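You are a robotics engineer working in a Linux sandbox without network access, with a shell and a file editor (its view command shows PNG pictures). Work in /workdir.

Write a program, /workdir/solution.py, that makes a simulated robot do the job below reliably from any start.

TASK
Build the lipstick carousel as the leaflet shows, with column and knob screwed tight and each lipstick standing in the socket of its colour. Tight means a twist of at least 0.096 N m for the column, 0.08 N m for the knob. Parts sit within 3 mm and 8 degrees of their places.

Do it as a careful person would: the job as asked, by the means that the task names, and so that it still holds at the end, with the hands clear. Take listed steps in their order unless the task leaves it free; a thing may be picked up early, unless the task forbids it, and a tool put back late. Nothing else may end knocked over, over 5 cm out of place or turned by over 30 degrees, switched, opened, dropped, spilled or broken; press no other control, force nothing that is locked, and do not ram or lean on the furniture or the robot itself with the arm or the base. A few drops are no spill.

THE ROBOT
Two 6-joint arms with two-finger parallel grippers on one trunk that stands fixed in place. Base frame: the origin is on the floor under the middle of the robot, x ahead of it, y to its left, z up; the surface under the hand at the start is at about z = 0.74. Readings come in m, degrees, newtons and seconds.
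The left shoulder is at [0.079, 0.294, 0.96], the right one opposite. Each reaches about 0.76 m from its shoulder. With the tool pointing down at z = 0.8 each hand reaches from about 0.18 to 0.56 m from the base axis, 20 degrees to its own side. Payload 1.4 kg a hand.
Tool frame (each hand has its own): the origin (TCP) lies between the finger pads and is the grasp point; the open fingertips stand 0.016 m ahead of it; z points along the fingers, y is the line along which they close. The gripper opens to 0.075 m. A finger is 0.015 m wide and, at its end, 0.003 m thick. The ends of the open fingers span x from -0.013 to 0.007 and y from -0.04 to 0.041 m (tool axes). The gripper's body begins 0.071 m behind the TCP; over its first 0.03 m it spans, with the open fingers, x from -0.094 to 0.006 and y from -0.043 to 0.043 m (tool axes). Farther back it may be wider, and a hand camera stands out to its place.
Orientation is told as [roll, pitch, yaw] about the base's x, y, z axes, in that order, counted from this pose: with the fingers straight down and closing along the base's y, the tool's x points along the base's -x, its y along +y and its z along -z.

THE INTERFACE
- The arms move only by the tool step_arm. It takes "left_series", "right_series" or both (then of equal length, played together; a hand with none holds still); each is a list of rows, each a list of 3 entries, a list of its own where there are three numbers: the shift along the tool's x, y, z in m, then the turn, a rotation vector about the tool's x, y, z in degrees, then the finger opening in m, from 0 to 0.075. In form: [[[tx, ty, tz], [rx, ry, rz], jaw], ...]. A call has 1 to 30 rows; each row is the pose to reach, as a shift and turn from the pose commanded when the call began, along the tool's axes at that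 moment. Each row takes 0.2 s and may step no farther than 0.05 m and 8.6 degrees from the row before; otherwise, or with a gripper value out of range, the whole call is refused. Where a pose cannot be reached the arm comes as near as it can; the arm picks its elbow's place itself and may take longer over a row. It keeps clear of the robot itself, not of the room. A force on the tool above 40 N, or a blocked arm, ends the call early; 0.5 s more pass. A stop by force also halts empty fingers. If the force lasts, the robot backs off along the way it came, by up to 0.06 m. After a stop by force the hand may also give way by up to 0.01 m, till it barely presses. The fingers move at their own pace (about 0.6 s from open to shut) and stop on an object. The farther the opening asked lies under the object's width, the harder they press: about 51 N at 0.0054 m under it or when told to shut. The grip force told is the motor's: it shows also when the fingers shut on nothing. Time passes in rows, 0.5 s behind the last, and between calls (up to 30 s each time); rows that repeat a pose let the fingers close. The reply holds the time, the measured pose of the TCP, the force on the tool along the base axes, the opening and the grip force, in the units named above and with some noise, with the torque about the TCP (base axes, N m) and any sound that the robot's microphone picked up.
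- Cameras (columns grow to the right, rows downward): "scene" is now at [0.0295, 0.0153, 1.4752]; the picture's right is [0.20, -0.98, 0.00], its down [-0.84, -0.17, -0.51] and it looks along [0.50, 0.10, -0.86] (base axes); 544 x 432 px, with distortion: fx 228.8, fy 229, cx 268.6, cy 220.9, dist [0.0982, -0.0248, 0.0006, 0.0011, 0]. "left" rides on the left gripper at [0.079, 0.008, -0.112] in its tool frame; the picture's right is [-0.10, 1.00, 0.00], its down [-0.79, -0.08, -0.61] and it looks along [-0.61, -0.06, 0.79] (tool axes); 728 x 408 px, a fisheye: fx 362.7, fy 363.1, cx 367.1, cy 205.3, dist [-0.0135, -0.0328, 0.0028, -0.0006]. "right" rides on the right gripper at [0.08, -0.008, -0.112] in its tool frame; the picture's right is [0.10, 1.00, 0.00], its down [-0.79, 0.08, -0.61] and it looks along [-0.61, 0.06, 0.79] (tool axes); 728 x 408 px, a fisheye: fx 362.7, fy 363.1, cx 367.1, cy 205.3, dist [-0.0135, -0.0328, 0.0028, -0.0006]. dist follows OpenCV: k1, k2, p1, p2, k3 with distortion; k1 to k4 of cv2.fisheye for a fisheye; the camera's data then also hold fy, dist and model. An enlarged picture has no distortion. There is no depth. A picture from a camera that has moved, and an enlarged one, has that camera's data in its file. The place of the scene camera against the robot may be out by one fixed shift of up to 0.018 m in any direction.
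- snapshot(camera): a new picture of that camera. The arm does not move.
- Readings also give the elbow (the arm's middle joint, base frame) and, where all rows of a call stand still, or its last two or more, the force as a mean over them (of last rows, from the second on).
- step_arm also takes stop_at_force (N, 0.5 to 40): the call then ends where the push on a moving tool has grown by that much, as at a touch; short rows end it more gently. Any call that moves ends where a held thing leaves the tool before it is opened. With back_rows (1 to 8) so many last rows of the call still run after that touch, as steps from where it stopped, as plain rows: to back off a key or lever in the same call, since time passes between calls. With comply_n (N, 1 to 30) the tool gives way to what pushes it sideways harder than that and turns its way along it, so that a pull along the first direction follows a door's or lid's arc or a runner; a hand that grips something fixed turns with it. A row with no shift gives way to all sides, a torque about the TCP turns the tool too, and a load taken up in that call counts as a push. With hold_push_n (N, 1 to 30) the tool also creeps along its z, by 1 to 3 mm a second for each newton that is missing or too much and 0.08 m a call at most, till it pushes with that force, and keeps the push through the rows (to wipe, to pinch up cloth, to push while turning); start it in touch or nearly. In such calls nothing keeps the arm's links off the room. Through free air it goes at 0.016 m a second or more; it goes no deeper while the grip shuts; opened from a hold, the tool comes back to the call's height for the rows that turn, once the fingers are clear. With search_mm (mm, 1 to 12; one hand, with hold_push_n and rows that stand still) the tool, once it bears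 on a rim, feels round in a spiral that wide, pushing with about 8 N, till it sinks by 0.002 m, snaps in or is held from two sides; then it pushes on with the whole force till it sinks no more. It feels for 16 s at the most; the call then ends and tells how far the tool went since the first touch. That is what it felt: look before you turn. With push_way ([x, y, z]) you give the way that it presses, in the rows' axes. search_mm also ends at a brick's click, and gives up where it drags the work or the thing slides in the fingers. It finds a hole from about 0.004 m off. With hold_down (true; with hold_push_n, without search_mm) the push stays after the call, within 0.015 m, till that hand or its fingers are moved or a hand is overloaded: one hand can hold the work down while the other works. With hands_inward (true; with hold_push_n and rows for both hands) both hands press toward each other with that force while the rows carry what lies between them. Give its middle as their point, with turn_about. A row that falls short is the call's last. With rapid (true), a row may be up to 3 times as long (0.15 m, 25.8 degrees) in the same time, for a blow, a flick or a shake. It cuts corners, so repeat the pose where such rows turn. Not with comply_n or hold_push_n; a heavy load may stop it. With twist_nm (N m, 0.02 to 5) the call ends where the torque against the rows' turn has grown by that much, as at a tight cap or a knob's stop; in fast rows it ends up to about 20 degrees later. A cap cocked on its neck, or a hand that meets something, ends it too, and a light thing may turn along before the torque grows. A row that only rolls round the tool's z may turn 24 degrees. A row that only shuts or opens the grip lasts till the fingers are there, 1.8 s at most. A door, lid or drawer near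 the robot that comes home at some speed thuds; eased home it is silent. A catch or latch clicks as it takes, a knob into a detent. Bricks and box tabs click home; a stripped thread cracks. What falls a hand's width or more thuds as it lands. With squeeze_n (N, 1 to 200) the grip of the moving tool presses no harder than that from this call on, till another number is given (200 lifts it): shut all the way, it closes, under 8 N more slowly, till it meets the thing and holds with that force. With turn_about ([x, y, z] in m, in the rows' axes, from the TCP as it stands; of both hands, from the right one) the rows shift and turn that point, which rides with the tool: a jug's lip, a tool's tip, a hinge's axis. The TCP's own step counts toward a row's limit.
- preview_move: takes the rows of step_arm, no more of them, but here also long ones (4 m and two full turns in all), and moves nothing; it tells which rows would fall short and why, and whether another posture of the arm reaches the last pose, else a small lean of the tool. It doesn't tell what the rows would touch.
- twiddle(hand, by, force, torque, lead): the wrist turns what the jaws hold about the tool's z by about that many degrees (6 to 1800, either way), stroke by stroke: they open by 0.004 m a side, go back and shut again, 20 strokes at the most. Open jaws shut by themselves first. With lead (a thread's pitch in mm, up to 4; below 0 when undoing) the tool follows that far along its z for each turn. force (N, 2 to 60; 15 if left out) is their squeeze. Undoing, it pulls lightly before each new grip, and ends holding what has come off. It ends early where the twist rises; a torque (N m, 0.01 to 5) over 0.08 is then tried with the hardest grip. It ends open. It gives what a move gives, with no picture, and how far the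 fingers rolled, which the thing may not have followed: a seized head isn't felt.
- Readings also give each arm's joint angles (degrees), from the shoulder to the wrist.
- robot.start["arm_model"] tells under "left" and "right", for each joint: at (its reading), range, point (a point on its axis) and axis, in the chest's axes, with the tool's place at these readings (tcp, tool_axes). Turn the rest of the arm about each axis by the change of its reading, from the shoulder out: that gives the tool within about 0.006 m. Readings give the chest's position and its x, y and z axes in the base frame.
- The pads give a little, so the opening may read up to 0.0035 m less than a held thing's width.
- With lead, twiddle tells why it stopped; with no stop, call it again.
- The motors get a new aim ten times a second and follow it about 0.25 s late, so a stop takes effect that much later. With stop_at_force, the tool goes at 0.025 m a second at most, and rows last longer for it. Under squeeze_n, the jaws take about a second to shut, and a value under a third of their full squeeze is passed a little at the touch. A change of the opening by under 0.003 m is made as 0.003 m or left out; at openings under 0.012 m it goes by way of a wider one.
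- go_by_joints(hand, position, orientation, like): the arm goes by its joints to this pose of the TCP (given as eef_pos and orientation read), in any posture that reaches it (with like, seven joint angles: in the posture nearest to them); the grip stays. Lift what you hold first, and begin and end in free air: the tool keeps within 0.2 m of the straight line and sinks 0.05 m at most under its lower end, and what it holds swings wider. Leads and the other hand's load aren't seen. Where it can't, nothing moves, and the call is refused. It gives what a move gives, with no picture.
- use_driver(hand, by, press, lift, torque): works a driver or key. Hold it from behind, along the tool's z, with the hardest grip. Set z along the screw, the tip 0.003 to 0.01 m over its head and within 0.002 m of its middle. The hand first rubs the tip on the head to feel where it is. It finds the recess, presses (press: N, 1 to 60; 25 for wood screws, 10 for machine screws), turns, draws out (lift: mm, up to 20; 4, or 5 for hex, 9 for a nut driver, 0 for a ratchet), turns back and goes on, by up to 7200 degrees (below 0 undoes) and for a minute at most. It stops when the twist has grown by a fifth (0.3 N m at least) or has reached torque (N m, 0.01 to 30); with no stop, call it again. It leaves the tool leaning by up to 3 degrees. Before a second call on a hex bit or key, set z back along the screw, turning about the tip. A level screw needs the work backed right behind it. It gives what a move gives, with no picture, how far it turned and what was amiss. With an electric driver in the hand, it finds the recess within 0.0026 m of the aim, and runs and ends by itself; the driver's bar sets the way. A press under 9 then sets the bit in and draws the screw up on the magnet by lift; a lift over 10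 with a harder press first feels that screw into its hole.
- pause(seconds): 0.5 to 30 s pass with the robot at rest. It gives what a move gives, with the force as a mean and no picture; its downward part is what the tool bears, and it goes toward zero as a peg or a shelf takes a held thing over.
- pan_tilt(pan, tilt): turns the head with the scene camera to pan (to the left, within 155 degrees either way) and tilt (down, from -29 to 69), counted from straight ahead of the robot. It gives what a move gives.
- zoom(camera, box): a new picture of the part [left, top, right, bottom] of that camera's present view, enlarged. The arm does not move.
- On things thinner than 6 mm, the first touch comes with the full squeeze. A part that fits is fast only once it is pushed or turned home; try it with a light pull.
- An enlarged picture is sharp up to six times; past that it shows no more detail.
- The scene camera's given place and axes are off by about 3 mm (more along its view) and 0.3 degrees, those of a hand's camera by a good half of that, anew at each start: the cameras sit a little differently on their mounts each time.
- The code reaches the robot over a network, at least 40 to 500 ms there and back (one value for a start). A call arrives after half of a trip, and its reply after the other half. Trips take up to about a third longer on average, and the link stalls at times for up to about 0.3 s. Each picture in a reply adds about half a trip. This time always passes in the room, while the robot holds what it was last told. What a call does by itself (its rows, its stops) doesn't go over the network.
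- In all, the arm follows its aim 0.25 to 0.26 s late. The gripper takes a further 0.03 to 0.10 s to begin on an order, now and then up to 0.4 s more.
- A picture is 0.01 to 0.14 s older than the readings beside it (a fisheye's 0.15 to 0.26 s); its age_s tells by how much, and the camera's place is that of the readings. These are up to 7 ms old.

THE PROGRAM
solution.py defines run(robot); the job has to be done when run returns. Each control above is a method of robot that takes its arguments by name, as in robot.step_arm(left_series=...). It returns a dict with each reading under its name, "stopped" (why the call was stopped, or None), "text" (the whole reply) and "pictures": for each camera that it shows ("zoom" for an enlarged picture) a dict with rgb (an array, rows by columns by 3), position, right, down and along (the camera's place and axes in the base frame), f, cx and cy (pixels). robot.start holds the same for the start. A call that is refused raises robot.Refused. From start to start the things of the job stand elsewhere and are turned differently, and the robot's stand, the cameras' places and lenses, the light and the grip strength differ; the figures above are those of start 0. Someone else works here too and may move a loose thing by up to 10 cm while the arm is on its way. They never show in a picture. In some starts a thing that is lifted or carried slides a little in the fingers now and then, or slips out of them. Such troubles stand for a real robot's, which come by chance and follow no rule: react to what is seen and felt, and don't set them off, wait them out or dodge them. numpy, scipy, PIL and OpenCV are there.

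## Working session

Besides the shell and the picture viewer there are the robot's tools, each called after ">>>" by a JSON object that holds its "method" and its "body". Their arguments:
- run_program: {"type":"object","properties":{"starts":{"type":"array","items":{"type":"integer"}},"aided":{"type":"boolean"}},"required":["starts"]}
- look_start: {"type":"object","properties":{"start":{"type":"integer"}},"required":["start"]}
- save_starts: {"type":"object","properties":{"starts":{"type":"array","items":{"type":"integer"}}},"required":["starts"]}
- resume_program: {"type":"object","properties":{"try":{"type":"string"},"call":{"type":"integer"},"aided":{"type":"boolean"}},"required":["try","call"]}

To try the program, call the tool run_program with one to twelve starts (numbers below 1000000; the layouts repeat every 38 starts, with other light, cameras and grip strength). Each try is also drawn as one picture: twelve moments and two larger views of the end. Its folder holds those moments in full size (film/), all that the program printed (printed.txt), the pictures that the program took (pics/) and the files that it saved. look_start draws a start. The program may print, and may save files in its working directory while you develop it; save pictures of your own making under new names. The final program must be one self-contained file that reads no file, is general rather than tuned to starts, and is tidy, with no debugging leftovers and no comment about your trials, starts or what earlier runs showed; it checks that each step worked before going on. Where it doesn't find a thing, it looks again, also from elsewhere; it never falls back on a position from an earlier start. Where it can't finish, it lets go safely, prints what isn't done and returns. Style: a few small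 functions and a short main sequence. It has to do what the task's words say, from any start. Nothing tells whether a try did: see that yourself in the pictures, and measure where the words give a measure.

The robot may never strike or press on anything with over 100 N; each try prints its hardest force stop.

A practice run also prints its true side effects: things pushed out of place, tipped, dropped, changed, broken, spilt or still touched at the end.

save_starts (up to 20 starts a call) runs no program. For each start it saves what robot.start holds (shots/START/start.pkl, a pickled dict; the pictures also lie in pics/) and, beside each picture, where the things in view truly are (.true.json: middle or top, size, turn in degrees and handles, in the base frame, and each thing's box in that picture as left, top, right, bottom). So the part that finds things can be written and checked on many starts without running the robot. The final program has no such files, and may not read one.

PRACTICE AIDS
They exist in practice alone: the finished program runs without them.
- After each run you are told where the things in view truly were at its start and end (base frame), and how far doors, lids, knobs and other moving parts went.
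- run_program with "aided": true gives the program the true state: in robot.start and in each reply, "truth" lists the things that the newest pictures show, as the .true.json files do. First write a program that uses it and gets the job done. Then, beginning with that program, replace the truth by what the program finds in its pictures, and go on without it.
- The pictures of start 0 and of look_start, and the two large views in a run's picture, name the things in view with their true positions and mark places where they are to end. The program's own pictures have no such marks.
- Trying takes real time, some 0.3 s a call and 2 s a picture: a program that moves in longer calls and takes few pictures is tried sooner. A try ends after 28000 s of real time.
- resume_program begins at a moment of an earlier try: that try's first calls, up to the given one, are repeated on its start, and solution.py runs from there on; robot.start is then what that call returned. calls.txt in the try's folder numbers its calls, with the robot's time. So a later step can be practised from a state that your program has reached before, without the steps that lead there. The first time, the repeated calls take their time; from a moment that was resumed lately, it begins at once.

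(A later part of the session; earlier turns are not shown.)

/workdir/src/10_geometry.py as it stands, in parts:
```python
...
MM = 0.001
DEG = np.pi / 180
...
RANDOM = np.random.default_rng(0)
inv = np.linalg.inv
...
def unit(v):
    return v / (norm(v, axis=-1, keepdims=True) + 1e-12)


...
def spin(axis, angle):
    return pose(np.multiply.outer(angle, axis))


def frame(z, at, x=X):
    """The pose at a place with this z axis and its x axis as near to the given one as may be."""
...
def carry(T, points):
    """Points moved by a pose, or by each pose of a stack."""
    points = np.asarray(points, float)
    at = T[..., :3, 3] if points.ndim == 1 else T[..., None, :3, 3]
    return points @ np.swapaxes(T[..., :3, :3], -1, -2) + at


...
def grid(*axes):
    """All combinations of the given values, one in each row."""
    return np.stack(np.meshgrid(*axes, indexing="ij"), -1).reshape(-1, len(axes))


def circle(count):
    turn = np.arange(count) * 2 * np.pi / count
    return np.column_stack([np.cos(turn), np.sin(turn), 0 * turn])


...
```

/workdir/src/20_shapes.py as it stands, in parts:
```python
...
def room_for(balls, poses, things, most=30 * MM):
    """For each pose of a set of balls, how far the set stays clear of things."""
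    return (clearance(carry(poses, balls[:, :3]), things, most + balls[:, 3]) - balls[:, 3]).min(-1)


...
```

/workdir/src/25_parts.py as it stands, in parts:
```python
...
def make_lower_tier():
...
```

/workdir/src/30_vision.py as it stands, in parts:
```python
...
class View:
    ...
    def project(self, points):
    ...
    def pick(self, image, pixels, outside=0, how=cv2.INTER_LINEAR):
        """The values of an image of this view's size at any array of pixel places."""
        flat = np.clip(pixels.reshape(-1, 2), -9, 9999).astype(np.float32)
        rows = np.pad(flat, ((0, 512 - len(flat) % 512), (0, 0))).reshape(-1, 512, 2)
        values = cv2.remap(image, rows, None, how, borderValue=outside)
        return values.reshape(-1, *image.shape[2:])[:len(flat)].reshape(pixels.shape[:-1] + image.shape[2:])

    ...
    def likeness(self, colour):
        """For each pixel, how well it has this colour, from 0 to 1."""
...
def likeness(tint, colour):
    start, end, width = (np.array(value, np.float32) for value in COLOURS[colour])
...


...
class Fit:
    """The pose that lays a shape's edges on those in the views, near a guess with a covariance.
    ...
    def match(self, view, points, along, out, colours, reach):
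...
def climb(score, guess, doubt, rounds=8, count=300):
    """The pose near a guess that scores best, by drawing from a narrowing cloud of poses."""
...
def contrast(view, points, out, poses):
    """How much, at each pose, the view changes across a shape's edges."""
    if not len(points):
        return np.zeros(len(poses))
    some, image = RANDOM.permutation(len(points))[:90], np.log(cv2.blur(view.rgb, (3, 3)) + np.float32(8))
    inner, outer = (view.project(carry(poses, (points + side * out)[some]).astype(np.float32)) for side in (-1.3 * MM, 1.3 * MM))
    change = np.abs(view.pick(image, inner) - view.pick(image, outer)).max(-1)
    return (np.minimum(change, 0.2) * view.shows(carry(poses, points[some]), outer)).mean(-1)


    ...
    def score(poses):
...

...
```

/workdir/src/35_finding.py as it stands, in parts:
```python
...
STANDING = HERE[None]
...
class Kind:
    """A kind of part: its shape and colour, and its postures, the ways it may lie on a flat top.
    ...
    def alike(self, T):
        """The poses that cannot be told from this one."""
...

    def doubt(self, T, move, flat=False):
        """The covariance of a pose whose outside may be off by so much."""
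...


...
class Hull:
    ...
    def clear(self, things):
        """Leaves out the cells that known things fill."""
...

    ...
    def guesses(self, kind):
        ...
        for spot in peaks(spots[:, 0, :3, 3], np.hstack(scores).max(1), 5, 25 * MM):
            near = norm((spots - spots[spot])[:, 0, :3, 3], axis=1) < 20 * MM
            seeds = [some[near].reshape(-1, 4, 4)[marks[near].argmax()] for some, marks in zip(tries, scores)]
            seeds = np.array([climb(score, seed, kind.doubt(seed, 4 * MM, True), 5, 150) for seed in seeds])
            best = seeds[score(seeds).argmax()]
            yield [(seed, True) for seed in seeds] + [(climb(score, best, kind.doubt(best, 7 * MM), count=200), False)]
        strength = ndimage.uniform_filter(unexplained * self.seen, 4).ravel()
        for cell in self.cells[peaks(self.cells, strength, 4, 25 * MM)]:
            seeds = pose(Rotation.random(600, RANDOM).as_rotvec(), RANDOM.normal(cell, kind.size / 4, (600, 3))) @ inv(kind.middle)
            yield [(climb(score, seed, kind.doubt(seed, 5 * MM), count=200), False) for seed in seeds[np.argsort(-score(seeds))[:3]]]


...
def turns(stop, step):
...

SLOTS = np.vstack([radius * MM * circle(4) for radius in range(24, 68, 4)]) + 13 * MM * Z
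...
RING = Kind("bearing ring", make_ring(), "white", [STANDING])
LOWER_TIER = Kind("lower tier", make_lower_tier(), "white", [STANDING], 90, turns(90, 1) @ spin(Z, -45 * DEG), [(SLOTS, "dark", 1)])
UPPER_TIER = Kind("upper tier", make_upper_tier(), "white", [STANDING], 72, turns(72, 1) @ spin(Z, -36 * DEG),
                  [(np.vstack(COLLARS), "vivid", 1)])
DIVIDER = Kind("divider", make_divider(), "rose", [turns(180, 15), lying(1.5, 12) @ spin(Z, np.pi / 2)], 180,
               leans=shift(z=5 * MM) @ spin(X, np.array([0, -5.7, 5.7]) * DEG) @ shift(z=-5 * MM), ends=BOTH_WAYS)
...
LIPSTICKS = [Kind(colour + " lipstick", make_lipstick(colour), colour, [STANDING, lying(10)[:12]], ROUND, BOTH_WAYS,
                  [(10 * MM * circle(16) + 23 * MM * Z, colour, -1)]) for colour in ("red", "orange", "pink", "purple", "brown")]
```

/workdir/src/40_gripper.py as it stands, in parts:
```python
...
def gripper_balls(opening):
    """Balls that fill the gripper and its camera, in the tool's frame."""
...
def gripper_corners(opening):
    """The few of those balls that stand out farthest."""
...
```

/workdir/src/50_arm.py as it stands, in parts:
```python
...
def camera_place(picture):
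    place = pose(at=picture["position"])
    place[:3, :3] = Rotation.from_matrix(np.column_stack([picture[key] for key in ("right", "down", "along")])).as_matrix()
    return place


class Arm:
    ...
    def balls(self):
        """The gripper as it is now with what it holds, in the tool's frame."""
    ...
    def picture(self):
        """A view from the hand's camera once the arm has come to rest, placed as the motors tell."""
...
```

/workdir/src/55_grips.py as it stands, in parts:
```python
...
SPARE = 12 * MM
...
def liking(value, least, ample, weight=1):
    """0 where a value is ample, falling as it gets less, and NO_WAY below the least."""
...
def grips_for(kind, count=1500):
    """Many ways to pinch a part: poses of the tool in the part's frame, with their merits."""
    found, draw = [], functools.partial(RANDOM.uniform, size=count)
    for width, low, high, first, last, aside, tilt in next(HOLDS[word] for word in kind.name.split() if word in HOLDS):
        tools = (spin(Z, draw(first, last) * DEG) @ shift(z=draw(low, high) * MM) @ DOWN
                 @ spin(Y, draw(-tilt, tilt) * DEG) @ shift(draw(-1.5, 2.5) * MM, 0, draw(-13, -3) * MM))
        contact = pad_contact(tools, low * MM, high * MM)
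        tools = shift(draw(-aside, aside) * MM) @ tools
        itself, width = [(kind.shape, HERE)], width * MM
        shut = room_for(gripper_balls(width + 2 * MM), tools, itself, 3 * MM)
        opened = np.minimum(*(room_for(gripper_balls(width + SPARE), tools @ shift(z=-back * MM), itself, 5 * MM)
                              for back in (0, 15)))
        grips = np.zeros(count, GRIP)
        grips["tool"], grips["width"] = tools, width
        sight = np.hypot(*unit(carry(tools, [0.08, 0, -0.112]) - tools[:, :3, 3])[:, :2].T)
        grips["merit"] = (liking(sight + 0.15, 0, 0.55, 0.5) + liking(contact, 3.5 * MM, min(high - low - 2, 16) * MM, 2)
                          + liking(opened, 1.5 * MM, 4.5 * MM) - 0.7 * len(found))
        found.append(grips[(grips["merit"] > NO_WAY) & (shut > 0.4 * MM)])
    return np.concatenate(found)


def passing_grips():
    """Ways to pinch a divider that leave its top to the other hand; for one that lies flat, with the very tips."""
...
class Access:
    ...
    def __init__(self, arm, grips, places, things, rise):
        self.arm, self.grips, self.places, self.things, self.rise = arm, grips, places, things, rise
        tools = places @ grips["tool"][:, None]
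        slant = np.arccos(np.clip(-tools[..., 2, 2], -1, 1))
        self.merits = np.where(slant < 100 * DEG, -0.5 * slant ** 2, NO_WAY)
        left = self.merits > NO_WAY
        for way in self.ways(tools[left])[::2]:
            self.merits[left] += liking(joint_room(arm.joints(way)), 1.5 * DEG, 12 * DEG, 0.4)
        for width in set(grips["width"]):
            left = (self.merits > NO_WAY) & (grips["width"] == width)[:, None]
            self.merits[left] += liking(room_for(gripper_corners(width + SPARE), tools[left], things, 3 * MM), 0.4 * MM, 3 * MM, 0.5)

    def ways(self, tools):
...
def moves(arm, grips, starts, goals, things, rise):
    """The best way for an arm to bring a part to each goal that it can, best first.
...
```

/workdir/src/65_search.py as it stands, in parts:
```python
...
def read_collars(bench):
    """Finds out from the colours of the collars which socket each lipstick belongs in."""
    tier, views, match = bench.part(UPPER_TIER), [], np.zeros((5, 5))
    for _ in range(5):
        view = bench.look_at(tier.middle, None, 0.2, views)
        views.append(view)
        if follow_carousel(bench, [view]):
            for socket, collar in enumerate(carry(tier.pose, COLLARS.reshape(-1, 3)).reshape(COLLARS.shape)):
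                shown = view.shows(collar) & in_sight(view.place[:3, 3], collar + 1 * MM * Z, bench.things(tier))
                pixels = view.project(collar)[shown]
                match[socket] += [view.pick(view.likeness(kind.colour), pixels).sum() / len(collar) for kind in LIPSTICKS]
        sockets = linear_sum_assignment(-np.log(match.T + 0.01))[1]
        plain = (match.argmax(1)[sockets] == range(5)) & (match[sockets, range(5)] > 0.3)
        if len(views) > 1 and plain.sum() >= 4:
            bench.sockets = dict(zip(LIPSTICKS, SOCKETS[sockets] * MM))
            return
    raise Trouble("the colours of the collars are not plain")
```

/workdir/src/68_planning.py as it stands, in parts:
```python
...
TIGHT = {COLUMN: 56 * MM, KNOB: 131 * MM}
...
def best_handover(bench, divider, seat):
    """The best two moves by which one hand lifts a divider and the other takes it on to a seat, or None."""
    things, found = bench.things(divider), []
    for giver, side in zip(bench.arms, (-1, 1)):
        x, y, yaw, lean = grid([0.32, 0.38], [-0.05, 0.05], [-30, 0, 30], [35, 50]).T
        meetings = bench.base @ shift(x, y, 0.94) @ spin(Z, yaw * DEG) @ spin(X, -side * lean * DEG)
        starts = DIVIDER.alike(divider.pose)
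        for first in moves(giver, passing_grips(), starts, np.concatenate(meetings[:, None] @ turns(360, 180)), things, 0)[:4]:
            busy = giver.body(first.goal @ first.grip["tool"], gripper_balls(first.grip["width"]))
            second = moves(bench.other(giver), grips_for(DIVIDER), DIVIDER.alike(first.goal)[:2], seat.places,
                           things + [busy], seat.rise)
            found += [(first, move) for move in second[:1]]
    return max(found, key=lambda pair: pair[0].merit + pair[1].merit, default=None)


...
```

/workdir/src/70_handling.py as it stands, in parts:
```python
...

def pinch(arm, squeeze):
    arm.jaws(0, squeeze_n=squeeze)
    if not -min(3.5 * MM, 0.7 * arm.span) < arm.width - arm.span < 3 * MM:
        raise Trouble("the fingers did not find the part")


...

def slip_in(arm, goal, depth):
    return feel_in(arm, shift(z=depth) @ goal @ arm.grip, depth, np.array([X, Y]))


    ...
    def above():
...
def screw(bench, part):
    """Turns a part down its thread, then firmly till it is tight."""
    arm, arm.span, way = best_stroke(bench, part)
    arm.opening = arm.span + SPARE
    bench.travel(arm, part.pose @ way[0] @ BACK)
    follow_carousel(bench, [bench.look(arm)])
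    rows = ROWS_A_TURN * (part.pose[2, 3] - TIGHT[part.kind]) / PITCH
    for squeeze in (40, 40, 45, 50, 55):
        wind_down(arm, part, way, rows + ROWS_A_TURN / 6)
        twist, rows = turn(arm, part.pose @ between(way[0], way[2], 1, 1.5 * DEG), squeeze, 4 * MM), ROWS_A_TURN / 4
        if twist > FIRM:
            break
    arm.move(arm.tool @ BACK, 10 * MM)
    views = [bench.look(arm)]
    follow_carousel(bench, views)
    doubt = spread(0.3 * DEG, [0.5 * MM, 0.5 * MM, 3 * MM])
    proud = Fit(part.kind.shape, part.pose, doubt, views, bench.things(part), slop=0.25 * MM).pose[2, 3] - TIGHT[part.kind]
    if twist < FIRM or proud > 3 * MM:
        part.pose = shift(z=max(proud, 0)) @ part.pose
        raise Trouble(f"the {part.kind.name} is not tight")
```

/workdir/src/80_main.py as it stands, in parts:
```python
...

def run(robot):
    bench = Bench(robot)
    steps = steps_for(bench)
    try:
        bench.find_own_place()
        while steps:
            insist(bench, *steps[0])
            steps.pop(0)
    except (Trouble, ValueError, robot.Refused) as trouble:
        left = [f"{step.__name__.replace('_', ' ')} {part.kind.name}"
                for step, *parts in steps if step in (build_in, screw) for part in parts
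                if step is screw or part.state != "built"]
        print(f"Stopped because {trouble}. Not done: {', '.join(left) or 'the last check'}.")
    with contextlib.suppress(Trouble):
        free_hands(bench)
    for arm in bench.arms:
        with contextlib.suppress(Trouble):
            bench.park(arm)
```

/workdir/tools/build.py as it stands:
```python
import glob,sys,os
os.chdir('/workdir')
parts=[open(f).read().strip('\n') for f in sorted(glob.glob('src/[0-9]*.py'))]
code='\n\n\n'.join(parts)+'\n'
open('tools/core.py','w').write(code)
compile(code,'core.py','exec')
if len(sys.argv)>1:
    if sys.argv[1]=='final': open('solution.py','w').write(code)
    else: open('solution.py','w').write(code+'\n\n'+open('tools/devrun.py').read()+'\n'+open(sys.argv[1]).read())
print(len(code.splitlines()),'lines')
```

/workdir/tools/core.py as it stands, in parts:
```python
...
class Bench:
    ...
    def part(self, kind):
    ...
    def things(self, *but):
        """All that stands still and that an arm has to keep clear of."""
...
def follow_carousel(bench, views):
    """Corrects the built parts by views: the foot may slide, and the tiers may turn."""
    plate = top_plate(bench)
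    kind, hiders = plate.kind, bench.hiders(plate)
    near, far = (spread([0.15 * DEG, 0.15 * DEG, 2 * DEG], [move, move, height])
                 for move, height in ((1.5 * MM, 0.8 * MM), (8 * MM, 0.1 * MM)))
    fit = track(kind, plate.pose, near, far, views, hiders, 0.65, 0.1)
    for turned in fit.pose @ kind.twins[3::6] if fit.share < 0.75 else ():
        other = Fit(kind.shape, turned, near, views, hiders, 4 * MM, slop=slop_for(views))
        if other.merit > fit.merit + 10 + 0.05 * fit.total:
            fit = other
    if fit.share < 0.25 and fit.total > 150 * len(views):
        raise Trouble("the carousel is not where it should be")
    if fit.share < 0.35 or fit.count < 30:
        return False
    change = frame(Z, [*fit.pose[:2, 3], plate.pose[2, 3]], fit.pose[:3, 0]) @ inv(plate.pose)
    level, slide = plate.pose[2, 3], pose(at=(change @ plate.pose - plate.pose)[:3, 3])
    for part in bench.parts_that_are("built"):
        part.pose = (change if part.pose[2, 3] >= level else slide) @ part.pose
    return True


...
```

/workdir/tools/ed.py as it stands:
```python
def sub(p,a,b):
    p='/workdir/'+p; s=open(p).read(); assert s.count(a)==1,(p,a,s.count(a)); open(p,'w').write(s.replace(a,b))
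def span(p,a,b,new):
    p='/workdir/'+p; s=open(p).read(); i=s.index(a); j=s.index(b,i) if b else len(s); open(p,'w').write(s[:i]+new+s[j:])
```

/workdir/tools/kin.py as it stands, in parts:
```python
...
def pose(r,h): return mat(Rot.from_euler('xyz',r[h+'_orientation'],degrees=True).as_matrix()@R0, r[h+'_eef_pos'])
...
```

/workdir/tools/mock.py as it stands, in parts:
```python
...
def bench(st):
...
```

```bash
cd /workdir; export PYTHONPATH=$PYTHONPATH:/workdir/tools OMP_NUM_THREADS=1; python - <<'EOF'
from ed import *
sub('src/65_search.py','fit.share < 0.35 or fit.count < 30','fit.share < 0.35 or fit.count < 45')
EOF
python tools/build.py; awk 'length>120{print FILENAME":"FNR": "length}' src/*.py; python - <<'EOF'
import ast,re,collections
s=open('/workdir/tools/core.py').read(); t=ast.parse(s)
names=[n.name for n in ast.walk(t) if isinstance(n,(ast.FunctionDef,ast.ClassDef))]+[x.id for n in t.body if isinstance(n,ast.Assign) for y in n.targets for x in ast.walk(y) if isinstance(x,ast.Name)]
print([n for n in names if len(re.findall(r'\b'+n+r'\b',s))<2])
print(sorted([(n.end_lineno-n.lineno+1,n.name) for n in ast.walk(t) if isinstance(n,ast.FunctionDef)])[-14:])
EOF
cat src/10_geometry.py src/20_shapes.py
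```

```text
2372 lines
src/20_shapes.py:111: 122
src/30_vision.py:245: 129
src/35_finding.py:116: 131
src/35_finding.py:117: 133
src/35_finding.py:231: 132
src/35_finding.py:239: 129
src/40_gripper.py:37: 126
src/50_arm.py:10: 123
src/55_grips.py:49: 121
src/55_grips.py:82: 133
src/65_search.py:166: 122
src/68_planning.py:135: 127
src/70_handling.py:214: 123
['TIP']
[(18, 'watch'), (19, 'grips_for'), (19, 'take'), (20, 'follow_carousel'), (20, 'screw'), (21, 'find_own_place'), (21, 'search'), (22, 'feel_in'), (23, 'best_detour'), (29, 'enter'), (29, 'guesses'), (37, 'route'), (38, 'edges'), (39, 'find_edges')]
"""Builds the lipstick carousel: ring, lower tier, dividers, column, upper tier, knob, lipsticks.

All places are 4x4 poses in the board's frame: the origin is where the post's axis meets the
board's top, x points away from the robot, z up. Lengths are in metres, angles in radians.
"""
import collections
import contextlib
import functools

import cv2
import numpy as np
from scipy import ndimage
from scipy.optimize import linear_sum_assignment
from scipy.sparse.csgraph import dijkstra
from scipy.spatial.distance import cdist
from scipy.spatial.transform import Rotation

MM = 0.001
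DEG = np.pi / 180
X, Y, Z = np.eye(3)
HERE = np.eye(4)
RANDOM = np.random.default_rng(0)
inv = np.linalg.inv
norm = np.linalg.norm


# ---------------------------------------------------------------- poses

def unit(v):
    return v / (norm(v, axis=-1, keepdims=True) + 1e-12)


def pose(turn=(0, 0, 0), at=(0, 0, 0)):
    """Poses from rotation vectors and places; stacks are allowed."""
    turn, at = np.broadcast_arrays(np.asarray(turn, float), np.asarray(at, float))
    T = np.tile(np.eye(4), turn.shape[:-1] + (1, 1))
    T[..., :3, :3] = Rotation.from_rotvec(turn.reshape(-1, 3).copy()).as_matrix().reshape(turn.shape + (3,))
    T[..., :3, 3] = at
    return T


def shift(x=0.0, y=0.0, z=0.0):
    return pose(at=np.stack(np.broadcast_arrays(x, y, z), -1))


def spin(axis, angle):
    return pose(np.multiply.outer(angle, axis))


def frame(z, at, x=X):
    """The pose at a place with this z axis and its x axis as near to the given one as may be."""
    z = unit(np.asarray(z, float))
    y = np.cross(z, x)
    y = unit(y if norm(y) > 1e-3 else np.cross(z, Y + Z / 2))
    T = pose(at=at)
    T[:3, :3] = np.column_stack([np.cross(y, z), y, z])
    return T


def carry(T, points):
    """Points moved by a pose, or by each pose of a stack."""
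    points = np.asarray(points, float)
    at = T[..., :3, 3] if points.ndim == 1 else T[..., None, :3, 3]
    return points @ np.swapaxes(T[..., :3, :3], -1, -2) + at


def nudge(T, twist):
    """A pose turned about its own origin by twist[:3] and shifted by twist[3:], in outer axes."""
    twist = np.asarray(twist, float)
    out = pose(twist[..., :3]) @ T
    out[..., :3, 3] = T[..., :3, 3] + twist[..., 3:]
    return out


def gap(A, B):
    """The twist that nudges A onto B."""
    turn = B[..., :3, :3] @ np.swapaxes(A[..., :3, :3], -1, -2)
    turn = Rotation.from_matrix(turn.reshape(-1, 3, 3)).as_rotvec().reshape(turn.shape[:-1])
    return np.concatenate([turn, B[..., :3, 3] - A[..., :3, 3]], -1)


def between(A, B, step, turn=6 * DEG):
    """Poses on the straight way from A to B, at most a step or a turn apart; B is the last."""
    twist = gap(A, B)
    count = int(np.ceil(max(norm(twist[:3]) / turn, norm(twist[3:]) / step, 1)))
    return nudge(A, np.outer(np.arange(1, count + 1) / count, twist))


def spread(turn, move, axes=np.eye(3)):
    """The covariance of a twist, from standard deviations about and along the given axes."""
    both = np.kron(np.eye(2), axes)
    return both @ np.diag(np.r_[np.ones(3) * turn, np.ones(3) * move] ** 2) @ both.T


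def repivot(offset):
    """Maps a twist about one point to the same motion told about a point this much farther on."""
    A = np.eye(6)
    A[3:, :3] = np.cross(offset, np.eye(3))
    return A


def grid(*axes):
    """All combinations of the given values, one in each row."""
    return np.stack(np.meshgrid(*axes, indexing="ij"), -1).reshape(-1, len(axes))


def circle(count):
    turn = np.arange(count) * 2 * np.pi / count
    return np.column_stack([np.cos(turn), np.sin(turn), 0 * turn])


def shortest_way(cost):
    """The nodes of the cheapest way from node 0 to node 1, or None."""
    length, before = dijkstra(cost, indices=1, return_predecessors=True)
    if np.isinf(length[0]):
        return None
    way = [0]
    while way[-1] != 1:
        way.append(before[way[-1]])
    return way


class Trouble(Exception):
    """A step did not work out."""
# ---------------------------------------------------------------- shapes

class Shape:
    """A rigid thing: solids for clearance and hiding, and the edges by which pictures show it.

    The methods that build it take millimetres. Each edge names the colour on its inner side.
    """

    def __init__(self):
        self.tubes, self.boxes, self.balls = np.zeros((0, 6)), np.zeros((0, 6)), np.zeros((0, 4))
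        self.rims, self.domes, self.flanks, self.bands, self.lines = [], [], [], [], []
        self.low, self.high = np.zeros(3), np.zeros(3)

    def reach_to(self, low, high):
        self.low, self.high = np.minimum(self.low, low), np.maximum(self.high, high)
        return self

    def tube(self, outer, low, high, inner=None, at=(0, 0)):
        inner = -outer if inner is None else inner
        row = [*at, (outer + inner) / 2, (outer - inner) / 2, (high + low) / 2, (high - low) / 2]
        self.tubes = np.vstack([self.tubes, np.array(row) * MM])
        return self.reach_to(np.r_[np.subtract(at, outer), low] * MM, np.r_[np.add(at, outer), high] * MM)

    def box(self, low, high):
        low, high = np.minimum(low, high) * MM, np.maximum(low, high) * MM
        self.boxes = np.vstack([self.boxes, np.r_[high + low, high - low] / 2])
        return self.reach_to(low, high)

    def of_balls(self, balls):
        """Rows of x, y, z and radius, in metres."""
        self.balls = balls
        self.low, self.high = (balls[:, :3] - balls[:, 3:]).min(0), (balls[:, :3] + balls[:, 3:]).max(0)
        return self

    def rim(self, radius, height, colour, at=(0, 0), outline=False):
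        """A level circle. With a radius below 0 it rims a hole; outline keeps only the far side
        (1) or the near side (-1)."""
        self.rims.append((np.r_[at, height] * MM, radius * MM, colour, outline))
        return self

    def dome(self, radius, low, high, colour):
        """The outline of the upper half of an ellipsoid."""
        self.domes.append((low * MM * Z, np.array([radius, radius, high - low]) * MM, colour))
        return self

    def flank(self, start, end, radius, colour, side=None):
        """The two sides of a round bar as the eye sees them, or only the one toward side."""
        self.flanks.append((np.array(start) * MM, np.array(end) * MM, radius * MM, colour, side))
        return self

    def line(self, start, end, out, colour):
        self.lines.append((np.array(start) * MM, np.array(end) * MM, np.array(out, float), colour))
        return self

    def band(self, radius, low, high, colour):
        """The two edges of a band round a bar of this colour."""
        self.bands += [(radius * MM, low * MM, Z, colour), (radius * MM, high * MM, -Z, colour)]
        return self

    def bar(self, radius, low, high, colour, bevel=0.8):
        """An upright round bar with its whole outline."""
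        self.tube(radius, low, high).flank((0, 0, low + 2), (0, 0, high - 2), radius, colour)
        return self.rim(radius, low + bevel, colour, outline=-1).rim(radius, high - bevel, colour, outline=1)

    def distance(self, points):
        """How far points in the shape's own frame lie outside it."""
        p = points.astype(np.float32)[..., None, :]
        best = np.full(points.shape[:-1], 9.0, np.float32)
        if len(self.tubes):
            x, y, middle, wall, level, height = self.tubes.T.astype(np.float32)
            a = np.abs(np.hypot(p[..., 0] - x, p[..., 1] - y) - middle) - wall
            b = np.abs(p[..., 2] - level) - height
            best = np.where((a > 0) & (b > 0), np.hypot(a, b), np.maximum(a, b)).min(-1)
        if len(self.boxes):
            boxes = self.boxes.astype(np.float32)
            a, b, c = (np.abs(p[..., i] - boxes[:, i]) - boxes[:, i + 3] for i in range(3))
            out = np.sqrt(np.maximum(a, 0) ** 2 + np.maximum(b, 0) ** 2 + np.maximum(c, 0) ** 2)
            best = np.minimum(best, (out + np.minimum(np.maximum(np.maximum(a, b), c), 0)).min(-1))
        if len(self.balls):
            best = np.minimum(best, (cdist(points, self.balls[:, :3]) - self.balls[:, 3]).min(-1))
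        return best

    def skin(self):
        """Points on the outside, as balls of no size."""
        points = []
        for x, y, middle, wall, level, height in self.tubes:
            round_it = (middle + wall) * circle(int(8 + (middle + wall) / (2.5 * MM))) + [x, y, level]
            points += [round_it + z * Z for z in np.linspace(-height, height, 2 + int(height / (8 * MM)))]
        for box in self.boxes:
            points.append(box[:3] + grid(*(np.linspace(-a, a, 2 + int(a / (8 * MM))) for a in box[3:])))
        return np.pad(np.vstack(points), ((0, 0), (0, 1)))

    def edges(self, eye, pitch):
        """Points on the edges, about pitch apart, with directions along and out, and colours."""
        found = []

        def stretch(start, end, out, colour):
            count = int(np.clip(norm(end - start) / pitch, 3, 110))
            points = start + np.outer((np.arange(count) + 0.5) / count, end - start)
            found.append((points, np.tile(unit(end - start), (count, 1)), np.tile(out, (count, 1)), colour))

        for middle, radius, colour, outline in self.rims:
            out = circle(int(np.clip(2 * np.pi * abs(radius) / pitch, 12, 140)))
            if outline:
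                facing = ((eye - middle - radius * out) * out).sum(1) > 0
                out = out[facing == (outline * (eye[2] - middle[2]) < 0)]
            found.append((middle + abs(radius) * out, np.cross(Z, out), np.sign(radius) * out, colour))
        for middle, scale, colour in self.domes:
            toward = (eye - middle) / scale
            cos = 1 / max(norm(toward), 1)
            ball = carry(frame(toward, cos * unit(toward)), np.sqrt(1 - cos ** 2) * circle(int(7 * scale[0] / pitch) + 9))
            ball = ball[ball[:, 2] > 0]
            out = unit(ball / scale)
            found.append((middle + scale * ball, unit(np.cross(out, eye - middle - scale * ball)), out, colour))
        for start, end, radius, colour, side in self.flanks:
            along = unit(end - start)
            toward = eye - start - ((eye - start) @ along) * along
            cos = radius / max(norm(toward), radius)
            if cos < 1:
                for sign in (-1, 1):
                    out = cos * unit(toward) + sign * np.sqrt(1 - cos ** 2) * np.cross(along, unit(toward))
                    if side is None or min(out @ np.transpose(side)) > 0:
                        stretch(start + radius * out, end + radius * out, out, colour)
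        for radius, level, out, colour in self.bands:
            front = circle(40)[circle(40) @ unit(eye * [1, 1, 0]) > 0.5]
            found.append((radius * front + level * Z, np.cross(Z, front), np.tile(out, (len(front), 1)), colour))
        for line in self.lines:
            stretch(*line)
        colours = np.concatenate([np.full(len(edge[0]), edge[3], object) for edge in found])
        return *(np.vstack([edge[i] for edge in found]) for i in range(3)), colours


def bounds(shape, T):
    middle, half = carry(T, (shape.high + shape.low) / 2), np.abs(T[:3, :3]) @ (shape.high - shape.low) / 2
    return middle - half, middle + half


def nearby(points, things, reach):
    """Those of the things that come within reach of the box round the points."""
    low, high = points.min(0) - reach, points.max(0) + reach
    return [thing for thing in things for a, b in [bounds(*thing)] if (a < high).all() and (b > low).all()]


def clearance(points, things, most=30 * MM):
    """The distance from points to the nearest of things, a list of (shape, pose), up to most."""
    flat = points.reshape(-1, 3).astype(np.float32)
    best = np.broadcast_to(most, points.shape[:-1]).astype(np.float32).reshape(-1)
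    columns = np.ascontiguousarray(flat.T)
    for shape, T in things:
        low, high = np.float32(bounds(shape, T))[..., None]
        near = np.flatnonzero(((columns + best > low) & (columns - best < high)).all(0))
        if len(near):
            best[near] = np.minimum(best[near], shape.distance((flat[near] - T[:3, 3]) @ T[:3, :3]))
    return best.reshape(points.shape[:-1])


def room_for(balls, poses, things, most=30 * MM):
    """For each pose of a set of balls, how far the set stays clear of things."""
    return (clearance(carry(poses, balls[:, :3]), things, most + balls[:, 3]) - balls[:, 3]).min(-1)


RAY = np.r_[1.5, 2.3, 3.2, 4.5, 6, 8, np.arange(10, 40, 2.5), np.geomspace(40, 400, 45)] * MM


def in_sight(eye, points, things):
    """Which of the points the eye can see past things."""
    if not len(points):
        return np.zeros(0, bool)
    steps = np.minimum(RAY, norm(eye - points, axis=1)[:, None])
    rays = points[:, None] + steps[..., None] * unit(eye - points)[:, None]
    width = np.maximum(steps - 40 * MM, 0) / 100
    return (clearance(rays, nearby(rays[:, [0, -1]].reshape(-1, 3), things, 0), width + 1 * MM) >= width).all(1)
```

```bash
cd /workdir; sed -n 1,150p src/30_vision.py; cat src/40_gripper.py src/45_kinematics.py
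```

```text
# ---------------------------------------------------------------- pictures

WOOD = np.array([0.22, 0.40])
# Each colour is a patch in the plane of log(red / green) and log(green / blue): the two ends
# of its middle line and its half width.
COLOURS = {
    "wood": ((0.21, 0.38), (0.28, 0.50), 0.06),
    "board": ((-0.08, 0.06), (-0.04, 0.12), 0.05),
    "white": ((0.04, 0.07), (0.10, 0.19), 0.05),
    "gold": ((0.12, 0.40), (0.42, 1.05), 0.065),
    "rose": ((0.26, 0.04), (0.53, 0.07), 0.07),
    "red": ((0.95, 0.03), (1.60, 0.03), 0.2),
    "orange": ((0.62, 0.70), (0.74, 1.10), 0.16),
    "brown": ((0.40, 0.30), (0.56, 0.52), 0.08),
    "pink": ((0.38, -0.07), (0.62, -0.03), 0.10),
    "purple": ((0.55, -0.32), (0.82, -0.68), 0.14),
}


class View:
    """A picture with its lens and its place. The robot's own parts are masked out."""

    def __init__(self, picture, place, cast=(0, 0)):
        self.lens = {key: value for key, value in picture.items() if key != "rgb"}
        self.rgb, self.place, self.cast = picture["rgb"], place, np.asarray(cast, np.float32)
        self.masked = np.zeros(self.rgb.shape[:2], np.uint8)
        self.fence = None
        self.maps = {}
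        if picture.get("model") == "fisheye":
            cv2.circle(self.masked, (int(picture["cx"]), int(picture["cy"])), int(picture["f"] * 1.48),
                       2, int(picture["f"]))

    def project(self, points):
        x, y, z = np.moveaxis((points - self.place[:3, 3]) @ self.place[:3, :3], -1, 0)
        lens, k = self.lens, self.lens.get("dist")
        if lens.get("model") == "fisheye":
            r = np.hypot(x, y) + 1e-9
            t = np.minimum(np.arctan2(r, z), 1.3)
            scale = t * np.polyval([*k[::-1], 1], t * t) / r
            a, b = x * scale, y * scale
        else:
            a, b = x / np.maximum(z, 1e-3), y / np.maximum(z, 1e-3)
            if k is not None:
                r2 = np.minimum(a * a + b * b, 3.5)
                scale = np.polyval([k[4], k[1], k[0], 1], r2)
                a, b = (a * scale + 2 * k[2] * a * b + k[3] * (r2 + 2 * a * a),
                        b * scale + 2 * k[3] * a * b + k[2] * (r2 + 2 * b * b))
        return np.stack([lens["f"] * a + lens["cx"], lens.get("fy", lens["f"]) * b + lens["cy"]], -1)

    def pick(self, image, pixels, outside=0, how=cv2.INTER_LINEAR):
        """The values of an image of this view's size at any array of pixel places."""
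        flat = np.clip(pixels.reshape(-1, 2), -9, 9999).astype(np.float32)
        rows = np.pad(flat, ((0, 512 - len(flat) % 512), (0, 0))).reshape(-1, 512, 2)
        values = cv2.remap(image, rows, None, how, borderValue=outside)
        return values.reshape(-1, *image.shape[2:])[:len(flat)].reshape(pixels.shape[:-1] + image.shape[2:])

    def mask(self, outlines, margin, state=2):
        """Masks the convex hull of each set of points, widened by margin pixels.

        Where the state is only 1, what lies before the view's fence still shows.
        """
        covered = np.zeros_like(self.masked)
        for points in outlines:
            if ((points - self.place[:3, 3]) @ self.place[:3, 2]).max() > 0:
                hull = cv2.convexHull(np.clip(self.project(points), -9999, 9999).round().astype(np.int32))
                cv2.fillConvexPoly(covered, hull, state)
                cv2.polylines(covered, [hull], True, state, 2 * margin + 1)
        self.masked = np.maximum(self.masked, covered)

    def shows(self, points, pixels=None):
        """Which points are in the picture and not behind the robot."""
        pixels = self.project(points) if pixels is None else pixels
        state = self.pick(self.masked, pixels, 2, cv2.INTER_NEAREST)
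        if self.fence is None:
            return state == 0
        return state <= (points @ self.fence[:3] > self.fence[3])

    def pixel_size(self, point):
        return norm(point - self.place[:3, 3]) / self.lens["f"]

    def tint(self, rgb):
        log = np.log(np.maximum(rgb, 0) + 4, dtype=np.float32)
        return log[..., :2] - log[..., 1:] - self.cast

    def likeness(self, colour):
        """For each pixel, how well it has this colour, from 0 to 1."""
        if "tint" not in self.maps:
            self.maps["tint"] = self.tint(cv2.GaussianBlur(self.rgb.astype(np.float32), (0, 0), 1.0))
        if colour not in self.maps:
            if colour == "dark":
                grey = self.rgb.mean(2, dtype=np.float32)
                self.maps[colour] = 1 - grey / (cv2.GaussianBlur(grey, (0, 0), self.lens["f"] / 45) + 1)
            elif colour == "vivid":
                self.maps[colour] = np.clip(2.5 * self.maps["tint"][..., 0] - 0.3, 0, 1)
            else:
                self.maps[colour] = likeness(self.maps["tint"], colour)
        return self.maps[colour]


def likeness(tint, colour):
    start, end, width = (np.array(value, np.float32) for value in COLOURS[colour])
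    share = np.clip((tint - start) @ (end - start) / ((end - start) ** 2).sum(), 0, 1)
    off = ((tint - start - share[..., None] * (end - start)) ** 2).sum(-1) / width ** 2
    return 1 / (1 + off ** 2)


def colour_cast(picture):
    """How far a camera's colours are off, judged by the wooden table."""
    tint = View(picture, None).tint(cv2.blur(picture["rgb"], (5, 5)).astype(np.float32))
    tint = tint[picture["rgb"].mean(2) > 60] - WOOD
    cast = np.zeros(2)
    for reach in (0.14, 0.08, 0.05):
        near = norm(tint - cast, axis=1) < reach
        cast = np.median(tint[near], 0) if near.sum() > 500 else cast
    return cast


def find_edges(view, points, along, out, colours, reach):
    """Seeks each edge across its line, within reach pixels.

    Returns the unit normals, the pixels found and which of them are plain enough to use.
    """
    pixels = view.project(points)
    tangent = unit(view.project(points + along * 1e-4) - pixels)
    normal = tangent[:, ::-1] * [1, -1]
    normal *= np.sign(((view.project(points + out * 1e-4) - pixels) * normal).sum(1))[:, None]
    stride = max(0.5, reach / 10)
    steps = np.arange(-reach - 5 * stride, reach + 5.01 * stride, stride)
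    places = pixels[:, None] + steps[:, None] * normal[:, None]
    places = places + np.multiply.outer([-1, 0, 1], tangent)[:, :, None]
    rgb = view.pick(view.rgb, places, how=cv2.INTER_CUBIC).mean(0, dtype=np.float32)
    rgb = ndimage.gaussian_filter1d(rgb, 1.0, axis=1)
    level = rgb.mean((1, 2))[:, None, None] + 15
    fall = (rgb[:, 3:-5] - rgb[:, 5:-3]) / level
    tint = view.tint(rgb)
    strength, trust = norm(fall, axis=2) / 1.7, np.ones(fall.shape[:2])
    for colour in set(colours):
        rows = colours == colour
        if colour in ("bright", "dark"):
            strength[rows] = fall[rows].mean(2) * (1 if colour == "bright" else -1)
        elif colour == "vivid":
            strength[rows] = (np.ptp(rgb[rows, 3:-5], axis=2) - np.ptp(rgb[rows, 5:-3], axis=2)) / level[rows, 0]
        elif colour == "board":
            strength[rows] = fall[rows] @ [-2.5, 1.5, 1.0]
        elif colour != "any":
            match = likeness(tint[rows], colour)
            trust[rows] = 0.1 + 0.9 * match[:, :-8] * (1 - 0.7 * match[:, 8:])
    steps, rows = steps[4:-4], np.arange(len(points))
    peak = (strength[:, 1:-1] >= strength[:, :-2]) & (strength[:, 1:-1] >= strength[:, 2:])
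    score = (np.sqrt(np.maximum(strength, 0)) * trust * np.exp(-0.5 * (steps / reach) ** 2))[:, 1:-1] * peak
# ---------------------------------------------------------------- the gripper's shape

OPEN = 75 * MM
TIP = 16 * MM
# A finger in slices, in millimetres: the tool's z, its x from and to, and its thickness.
FINGER = np.array([(16, -6, 6, 2.7), (-12, -31, 6, 7.5), (-43, -58, 6, 20.5), (-60, -94, 6, 26), (-80, -94, 6, 29)])


def gripper_outlines(opening):
    """Sets of points in the tool's frame whose convex hulls cover the gripper."""
    outlines = [grid([-94, -40, 8], np.linspace(-45, 45, 7), [-64, -95]) * MM]
    for side in (-1, 1):
        rings = [grid([low, high], [0, thick], [z]) * MM for z, low, high, thick in FINGER]
        rings = [(ring + opening / 2 * Y) * [1, side, 1] for ring in rings]
        outlines += [np.vstack([a, (a + b) / 2, b]) for a, b in zip(rings, rings[1:])]
    return outlines


def gripper_balls(opening):
    """Balls that fill the gripper and its camera, in the tool's frame."""
    balls = []
    for z in (14.5, 9, 3, -4, -12, -21, -31, -42, -54, -66):
        low, high, thick = (np.interp(-z, -FINGER[:, 0], column) for column in FINGER.T[1:])
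        for x in np.linspace(low + thick / 2, high - thick / 2, int(2 + (high - low - thick) / (4 + thick / 2))):
            balls += [(x, side * (opening / MM + thick) / 2, z, thick / 2) for side in (-1, 1)]
    wide = max(43, opening / MM / 2 + 30) - 14
    balls += [(x, y, -81, 15) for x, y in grid(np.linspace(-81, -6, 5), np.linspace(-wide, wide, 5))]
    balls += [(x, side * (opening / MM / 2 + 14), z, 8) for x, z in ((-72, -57), (-86, -63)) for side in (-1, 1)]
    balls += [(-44, 0, z, 33) for z in (-110, -135, -165)]
    balls += [(x, 0, -126, 18) for x in (0, 22, 44, 66)] + [(87, 0, -123, 25)]
    return np.array(balls) * MM


def gripper_corners(opening):
    """The few of those balls that stand out farthest."""
    balls = gripper_balls(opening)
    return balls[np.unique((balls[:, :3] @ unit(grid([-1, -0.3, 0.3, 1], [-0.3, 0.3], [0.3, 1])).T + balls[:, 3:]).argmax(0))]


def hand_view(picture, tool, mount, opening, cast):
    """The view of a hand's camera, with the gripper masked out."""
    view = View(picture, tool @ mount, cast)
    view.mask([carry(tool, points) for points in gripper_outlines(opening)], int(2 + picture["f"] / 150), 1)
    view.fence = np.r_[tool[:3, 0], tool[:3, 0] @ tool[:3, 3] + 7 * MM]
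    return view


def true_mount(pictures, mount):
    """The camera's place on the gripper, corrected by the outline of the wide open fingers."""
    outline = Shape()
    for side in (-1, 1):
        for start, end, out in (((6, 40.4, 13), (6, 44.4, -9), Y), ((6, 46.7, -16), (6, 58.8, -45), Y),
                                ((-9, 37.2, 12), (-50, 39.65, -34), -Y), ((4, 37.7, 16), (-4, 37.6, 16), -Y)):
            outline.line(np.multiply(start, (1, side, 1)), np.multiply(end, (1, side, 1)), side * out, "dark")
    views = [View(picture, mount) for picture in pictures]
    fit = Fit(outline, np.eye(4), spread(0.17 * DEG, 2 * MM), views, reach=4 * MM)
    return inv(fit.pose) @ mount if fit.share > 0.5 else mount
# ---------------------------------------------------------------- the arm's geometry

DOWN = spin(Y, np.pi)
SHOULDERS = {"left": shift(0.06, 0.3, 0.96), "right": shift(0.06, -0.3, 0.96)}
AXES = [Z, Y, Y, Y, X, Z]
LINKS = np.array([(0, 0, 0), (20, 0, 0), (0, 0, 264), (245, 0, 60), (0, 0, -74), (0, 0, 0)]) * MM
WRIST = np.array([-44, 0, -166.3]) * MM
LIMITS = np.array([(-120, 120), (-85, 112), (-66, 81), (-170, -9), (-72, 72), (-110, 110)]) * DEG
# Balls that fill the arm: the link, the place in it and the radius.
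ARM_BALLS = np.array([(1, 0, 0, z, 42) for z in (110, 160, 210)] + [(2, 0, 0, 0, 52), (2, 20, 0, 55, 48)]
                     + [(2, x, 0, 60, 36) for x in (70, 115, 160, 205)]
                     + [(3, 0, 0, 0, 42), (3, 35, 0, -35, 36), (3, 45, 0, -74, 38)])


def link_frames(q):
    """The frames of the six links and of the tool, told from the shoulder."""
    frames = [np.eye(4)]
    for joint, (axis, link) in enumerate(zip(AXES, LINKS)):
        frames.append(frames[-1] @ pose(np.multiply.outer(q[..., joint], axis), link))
    return frames[1:] + [frames[-1] @ DOWN @ pose(at=-WRIST)]


def joints_for(T):
    """The joint angles for tool poses told from the shoulder."""
    x, y, z = np.moveaxis(carry(T, WRIST), -1, 0)
    pan = np.arctan2(y, x)
    R = spin(Z, -pan) @ T @ DOWN
    pitch = np.arctan2(R[..., 0, 2], R[..., 2, 2])
    lean = -np.arcsin(np.clip(R[..., 1, 2], -1, 1))
    roll = np.arctan2(R[..., 1, 0], R[..., 1, 1])
    out = np.hypot(x, y) - LINKS[1, 0] - LINKS[4, 2] * np.sin(pitch)
    up = z - LINKS[4, 2] * np.cos(pitch)
    upper, fore = norm(LINKS[2]), norm(LINKS[3])
    bend = np.arccos(np.clip((out ** 2 + up ** 2 - upper ** 2 - fore ** 2) / (2 * upper * fore), -1, 1))
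    shoulder = np.arctan2(out, up) - np.arctan2(fore * np.sin(bend), upper + fore * np.cos(bend))
    elbow = bend - np.arctan2(LINKS[3, 0], LINKS[3, 2])
    return np.stack([pan, shoulder, elbow, pitch - shoulder - elbow, lean, roll], -1)


def joint_room(q):
    """How far the joint that is nearest to its limit is from it; below 0 beyond it."""
    return np.minimum(q - LIMITS[:, 0], LIMITS[:, 1] - q).min(-1)


def arm_centres(q):
    """Where the middles of the arm's balls are, told from the shoulder."""
    frames = link_frames(q)
    return np.stack([carry(frames[ball[0]], ball[1:4] * MM) for ball in ARM_BALLS], -2)


class Calibration:
    """A Kalman filter that learns where a tool truly is for given readings of the motors.

    Its state: six joint offsets, the sag of three joints, the first joint's play, and twists of
    the shoulder, of the tool and of a small rest that changes as the arm moves on.
    """

    DOUBT = np.r_[np.r_[[1.0] * 3, [2.5] * 3, [0.6] * 3, 0.03, [0.4] * 3] * DEG, [12 * MM] * 3,
                  [0.08 * DEG] * 3, 1 * MM, 1 * MM, 3 * MM, [0.09 * DEG] * 3, [0.55 * MM] * 3]
    PLAY = 0.1 * DEG

    def __init__(self, shoulder):
        self.shoulder, self.state, self.doubt = shoulder, np.zeros(28), np.diag(self.DOUBT ** 2)
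        self.play = 0.0

    def tool(self, q, state=None):
        state = self.state if state is None else state
        offsets, sag, play, base, tool, rest = np.split(state, [6, 9, 10, 16, 22], -1)
        out = np.stack([norm(T[..., :2, 3], axis=-1) for T in link_frames(q)], -1)
        q = q + offsets
        q[..., 1:4] += sag * (out[..., 6:] - out[..., 1:4]) / 0.3
        q[..., 0] -= (self.PLAY + play[..., 0]) * self.play
        T = nudge(self.shoulder, base) @ link_frames(q)[-1] @ pose(tool[..., :3], tool[..., 3:])
        return nudge(T, rest)

    def reading_for(self, T, rounds=6):
        """The poses, told from the shoulder, that the motors read when the tool is truly at T."""
        reading = inv(self.shoulder) @ T
        for _ in range(rounds):
            q = joints_for(reading)
            reading = link_frames(q)[-1] @ inv(self.tool(q)) @ T
        return reading

    def slope(self, q):
        return gap(self.tool(q), self.tool(q, self.state + 1e-5 * np.eye(28))).T / 1e-5

    def tool_doubt(self, q):
        slope = self.slope(q)
        return slope @ self.doubt @ slope.T

    def moved(self, way):
        """Takes note that the joints went through these angles."""
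        steps = np.diff(way, axis=0)
        for turn in steps[:, 0]:
            self.play = np.clip(self.play + turn / self.PLAY, -1, 1)
        kept = np.r_[np.ones(22), np.full(6, np.exp(-0.05 - norm(steps, axis=1).sum() / 0.8))]
        self.doubt = np.outer(kept, kept) * self.doubt + np.diag((1 - kept ** 2) * self.DOUBT ** 2)
        self.state = kept * self.state

    def learn(self, q, seen, info):
        """Takes in a pose of the tool that a picture gave, with what it tells about each twist."""
        before = self.state
        for _ in range(3):
            slope = self.slope(q)
            gain = self.doubt @ slope.T @ np.linalg.solve(info @ slope @ self.doubt @ slope.T + np.eye(6), info)
            self.state = before + gain @ (gap(self.tool(q), seen) + slope @ (self.state - before))
        self.doubt = self.doubt - gain @ slope @ self.doubt
        self.doubt = (self.doubt + self.doubt.T) / 2
```

```bash
cd /workdir; export PYTHONPATH=$PYTHONPATH:/workdir/tools OMP_NUM_THREADS=1; cat > /tmp/e.py <<'EOF'
from ed import *
sub('src/40_gripper.py','TIP = 16 * MM\n','')
sub('src/20_shapes.py','''            ball = carry(frame(toward, cos * unit(toward)), np.sqrt(1 - cos ** 2) * circle(int(7 * scale[0] / pitch) + 9))
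''','''            ring = np.sqrt(1 - cos ** 2) * circle(int(7 * scale[0] / pitch) + 9)
            ball = carry(frame(toward, cos * unit(toward)), ring)
''')
sub('src/30_vision.py','''    inner, outer = (view.project(carry(poses, (points + side * out)[some]).astype(np.float32)) for side in (-1.3 * MM, 1.3 * MM))
''','''    inner, outer = (view.project(carry(poses, (points + side * out)[some]).astype(np.float32))
                    for side in (-1.3 * MM, 1.3 * MM))
''')
sub('src/35_finding.py','''            seeds = pose(Rotation.random(600, RANDOM).as_rotvec(), RANDOM.normal(cell, kind.size / 4, (600, 3))) @ inv(kind.middle)
            yield [(climb(score, seed, kind.doubt(seed, 5 * MM), count=200), False) for seed in seeds[np.argsort(-score(seeds))[:3]]]
''','''            middles = pose(Rotation.random(600, RANDOM).as_rotvec(), RANDOM.normal(cell, kind.size / 4, (600, 3)))
            seeds = middles @ inv(kind.middle)
            yield [(climb(score, seed, kind.doubt(seed, 5 * MM), count=200), False)
                   for seed in seeds[np.argsort(-score(seeds))[:3]]]
''')
sub('src/35_finding.py','''LOWER_TIER = Kind("lower tier", make_lower_tier(), "white", [STANDING], 90, turns(90, 1) @ spin(Z, -45 * DEG), [(SLOTS, "dark", 1)])
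''','''LOWER_TIER = Kind("lower tier", make_lower_tier(), "white", [STANDING], 90, turns(90, 1) @ spin(Z, -45 * DEG),
                  [(SLOTS, "dark", 1)])
''')
sub('src/35_finding.py','''                  [(10 * MM * circle(16) + 23 * MM * Z, colour, -1)]) for colour in ("red", "orange", "pink", "purple", "brown")]''','''                  [(10 * MM * circle(16) + 23 * MM * Z, colour, -1)])
             for colour in ("red", "orange", "pink", "purple", "brown")]''')
sub('src/40_gripper.py','''    balls = gripper_balls(opening)
    return balls[np.unique((balls[:, :3] @ unit(grid([-1, -0.3, 0.3, 1], [-0.3, 0.3], [0.3, 1])).T + balls[:, 3:]).argmax(0))]
''','''    balls, ways = gripper_balls(opening), unit(grid([-1, -0.3, 0.3, 1], [-0.3, 0.3], [0.3, 1]))
    return balls[np.unique((balls[:, :3] @ ways.T + balls[:, 3:]).argmax(0))]
''')
sub('src/50_arm.py','''    place = pose(at=picture["position"])
    place[:3, :3] = Rotation.from_matrix(np.column_stack([picture[key] for key in ("right", "down", "along")])).as_matrix()
    return place
''','''    axes = np.column_stack([picture[key] for key in ("right", "down", "along")])
    return pose(Rotation.from_matrix(axes).as_rotvec(), picture["position"])
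''')
sub('src/55_grips.py','''        grips["merit"] = (liking(sight + 0.15, 0, 0.55, 0.5) + liking(contact, 3.5 * MM, min(high - low - 2, 16) * MM, 2)
                          + liking(opened, 1.5 * MM, 4.5 * MM) - 0.7 * len(found))
''','''        grips["merit"] = (liking(sight + 0.15, 0, 0.55, 0.5) + liking(opened, 1.5 * MM, 4.5 * MM)
                          + liking(contact, 3.5 * MM, min(high - low - 2, 16) * MM, 2) - 0.7 * len(found))
''')
sub('src/55_grips.py','''            self.merits[left] += liking(room_for(gripper_corners(width + SPARE), tools[left], things, 3 * MM), 0.4 * MM, 3 * MM, 0.5)
''','''            room = room_for(gripper_corners(width + SPARE), tools[left], things, 3 * MM)
            self.merits[left] += liking(room, 0.4 * MM, 3 * MM, 0.5)
''')
sub('src/65_search.py','''                match[socket] += [view.pick(view.likeness(kind.colour), pixels).sum() / len(collar) for kind in LIPSTICKS]
''','''                match[socket] += [view.pick(view.likeness(kind.colour), pixels).sum() / len(collar)
                                  for kind in LIPSTICKS]
''')
sub('src/68_planning.py','''        starts = DIVIDER.alike(divider.pose)
        for first in moves(giver, passing_grips(), starts, np.concatenate(meetings[:, None] @ turns(360, 180)), things, 0)[:4]:
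''','''        meetings = np.concatenate(meetings[:, None] @ turns(360, 180))
        for first in moves(giver, passing_grips(), DIVIDER.alike(divider.pose), meetings, things, 0)[:4]:
''')
sub('src/70_handling.py','''    proud = Fit(part.kind.shape, part.pose, doubt, views, bench.things(part), slop=0.25 * MM).pose[2, 3] - TIGHT[part.kind]
''','''    fit = Fit(part.kind.shape, part.pose, doubt, views, bench.things(part), slop=0.25 * MM)
    proud = fit.pose[2, 3] - TIGHT[part.kind]
''')
sub('src/70_handling.py','def pinch(arm, squeeze):\n','def pinch(arm, squeeze):\n    """Shuts the fingers, and checks that they have stopped at the width expected."""\n')
sub('src/70_handling.py','def slip_in(arm, goal, depth):\n','def slip_in(arm, goal, depth):\n    """Starts a round part into its seat from straight above."""\n')
sub('src/80_main.py','def run(robot):\n','def run(robot):\n    """Works through the leaflet, and ends with both hands empty and clear."""\n')
EOF
python /tmp/e.py; python tools/build.py tools/xall.py; awk 'length>120{print FILENAME":"FNR": "length}' src/*.py; python tools/plansim.py 0 | cut -c1-200
```

```text
2382 lines
0 OK cpu 62 colL-3.2 <aside oraL-3.8 broR-4.1 | takes 17
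```

```bash
cd /workdir; export PYTHONPATH=$PYTHONPATH:/workdir/tools OMP_NUM_THREADS=1; cp tools/core.py /tmp/core_bg.py; sed 's#/workdir/tools/core.py#/tmp/core_bg.py#' tools/plansim.py > /tmp/plansim_bg.py; (nohup nice -n 19 python /tmp/plansim_bg.py 1 2 3 4 5 6 7 8 9 10 11 12 13 14 15 16 3:11 8:11 12:11 6:2 9:2 14:5 > /workdir/view/plansim_bg.txt 2>&1 &)
```

```text
(no output)
```

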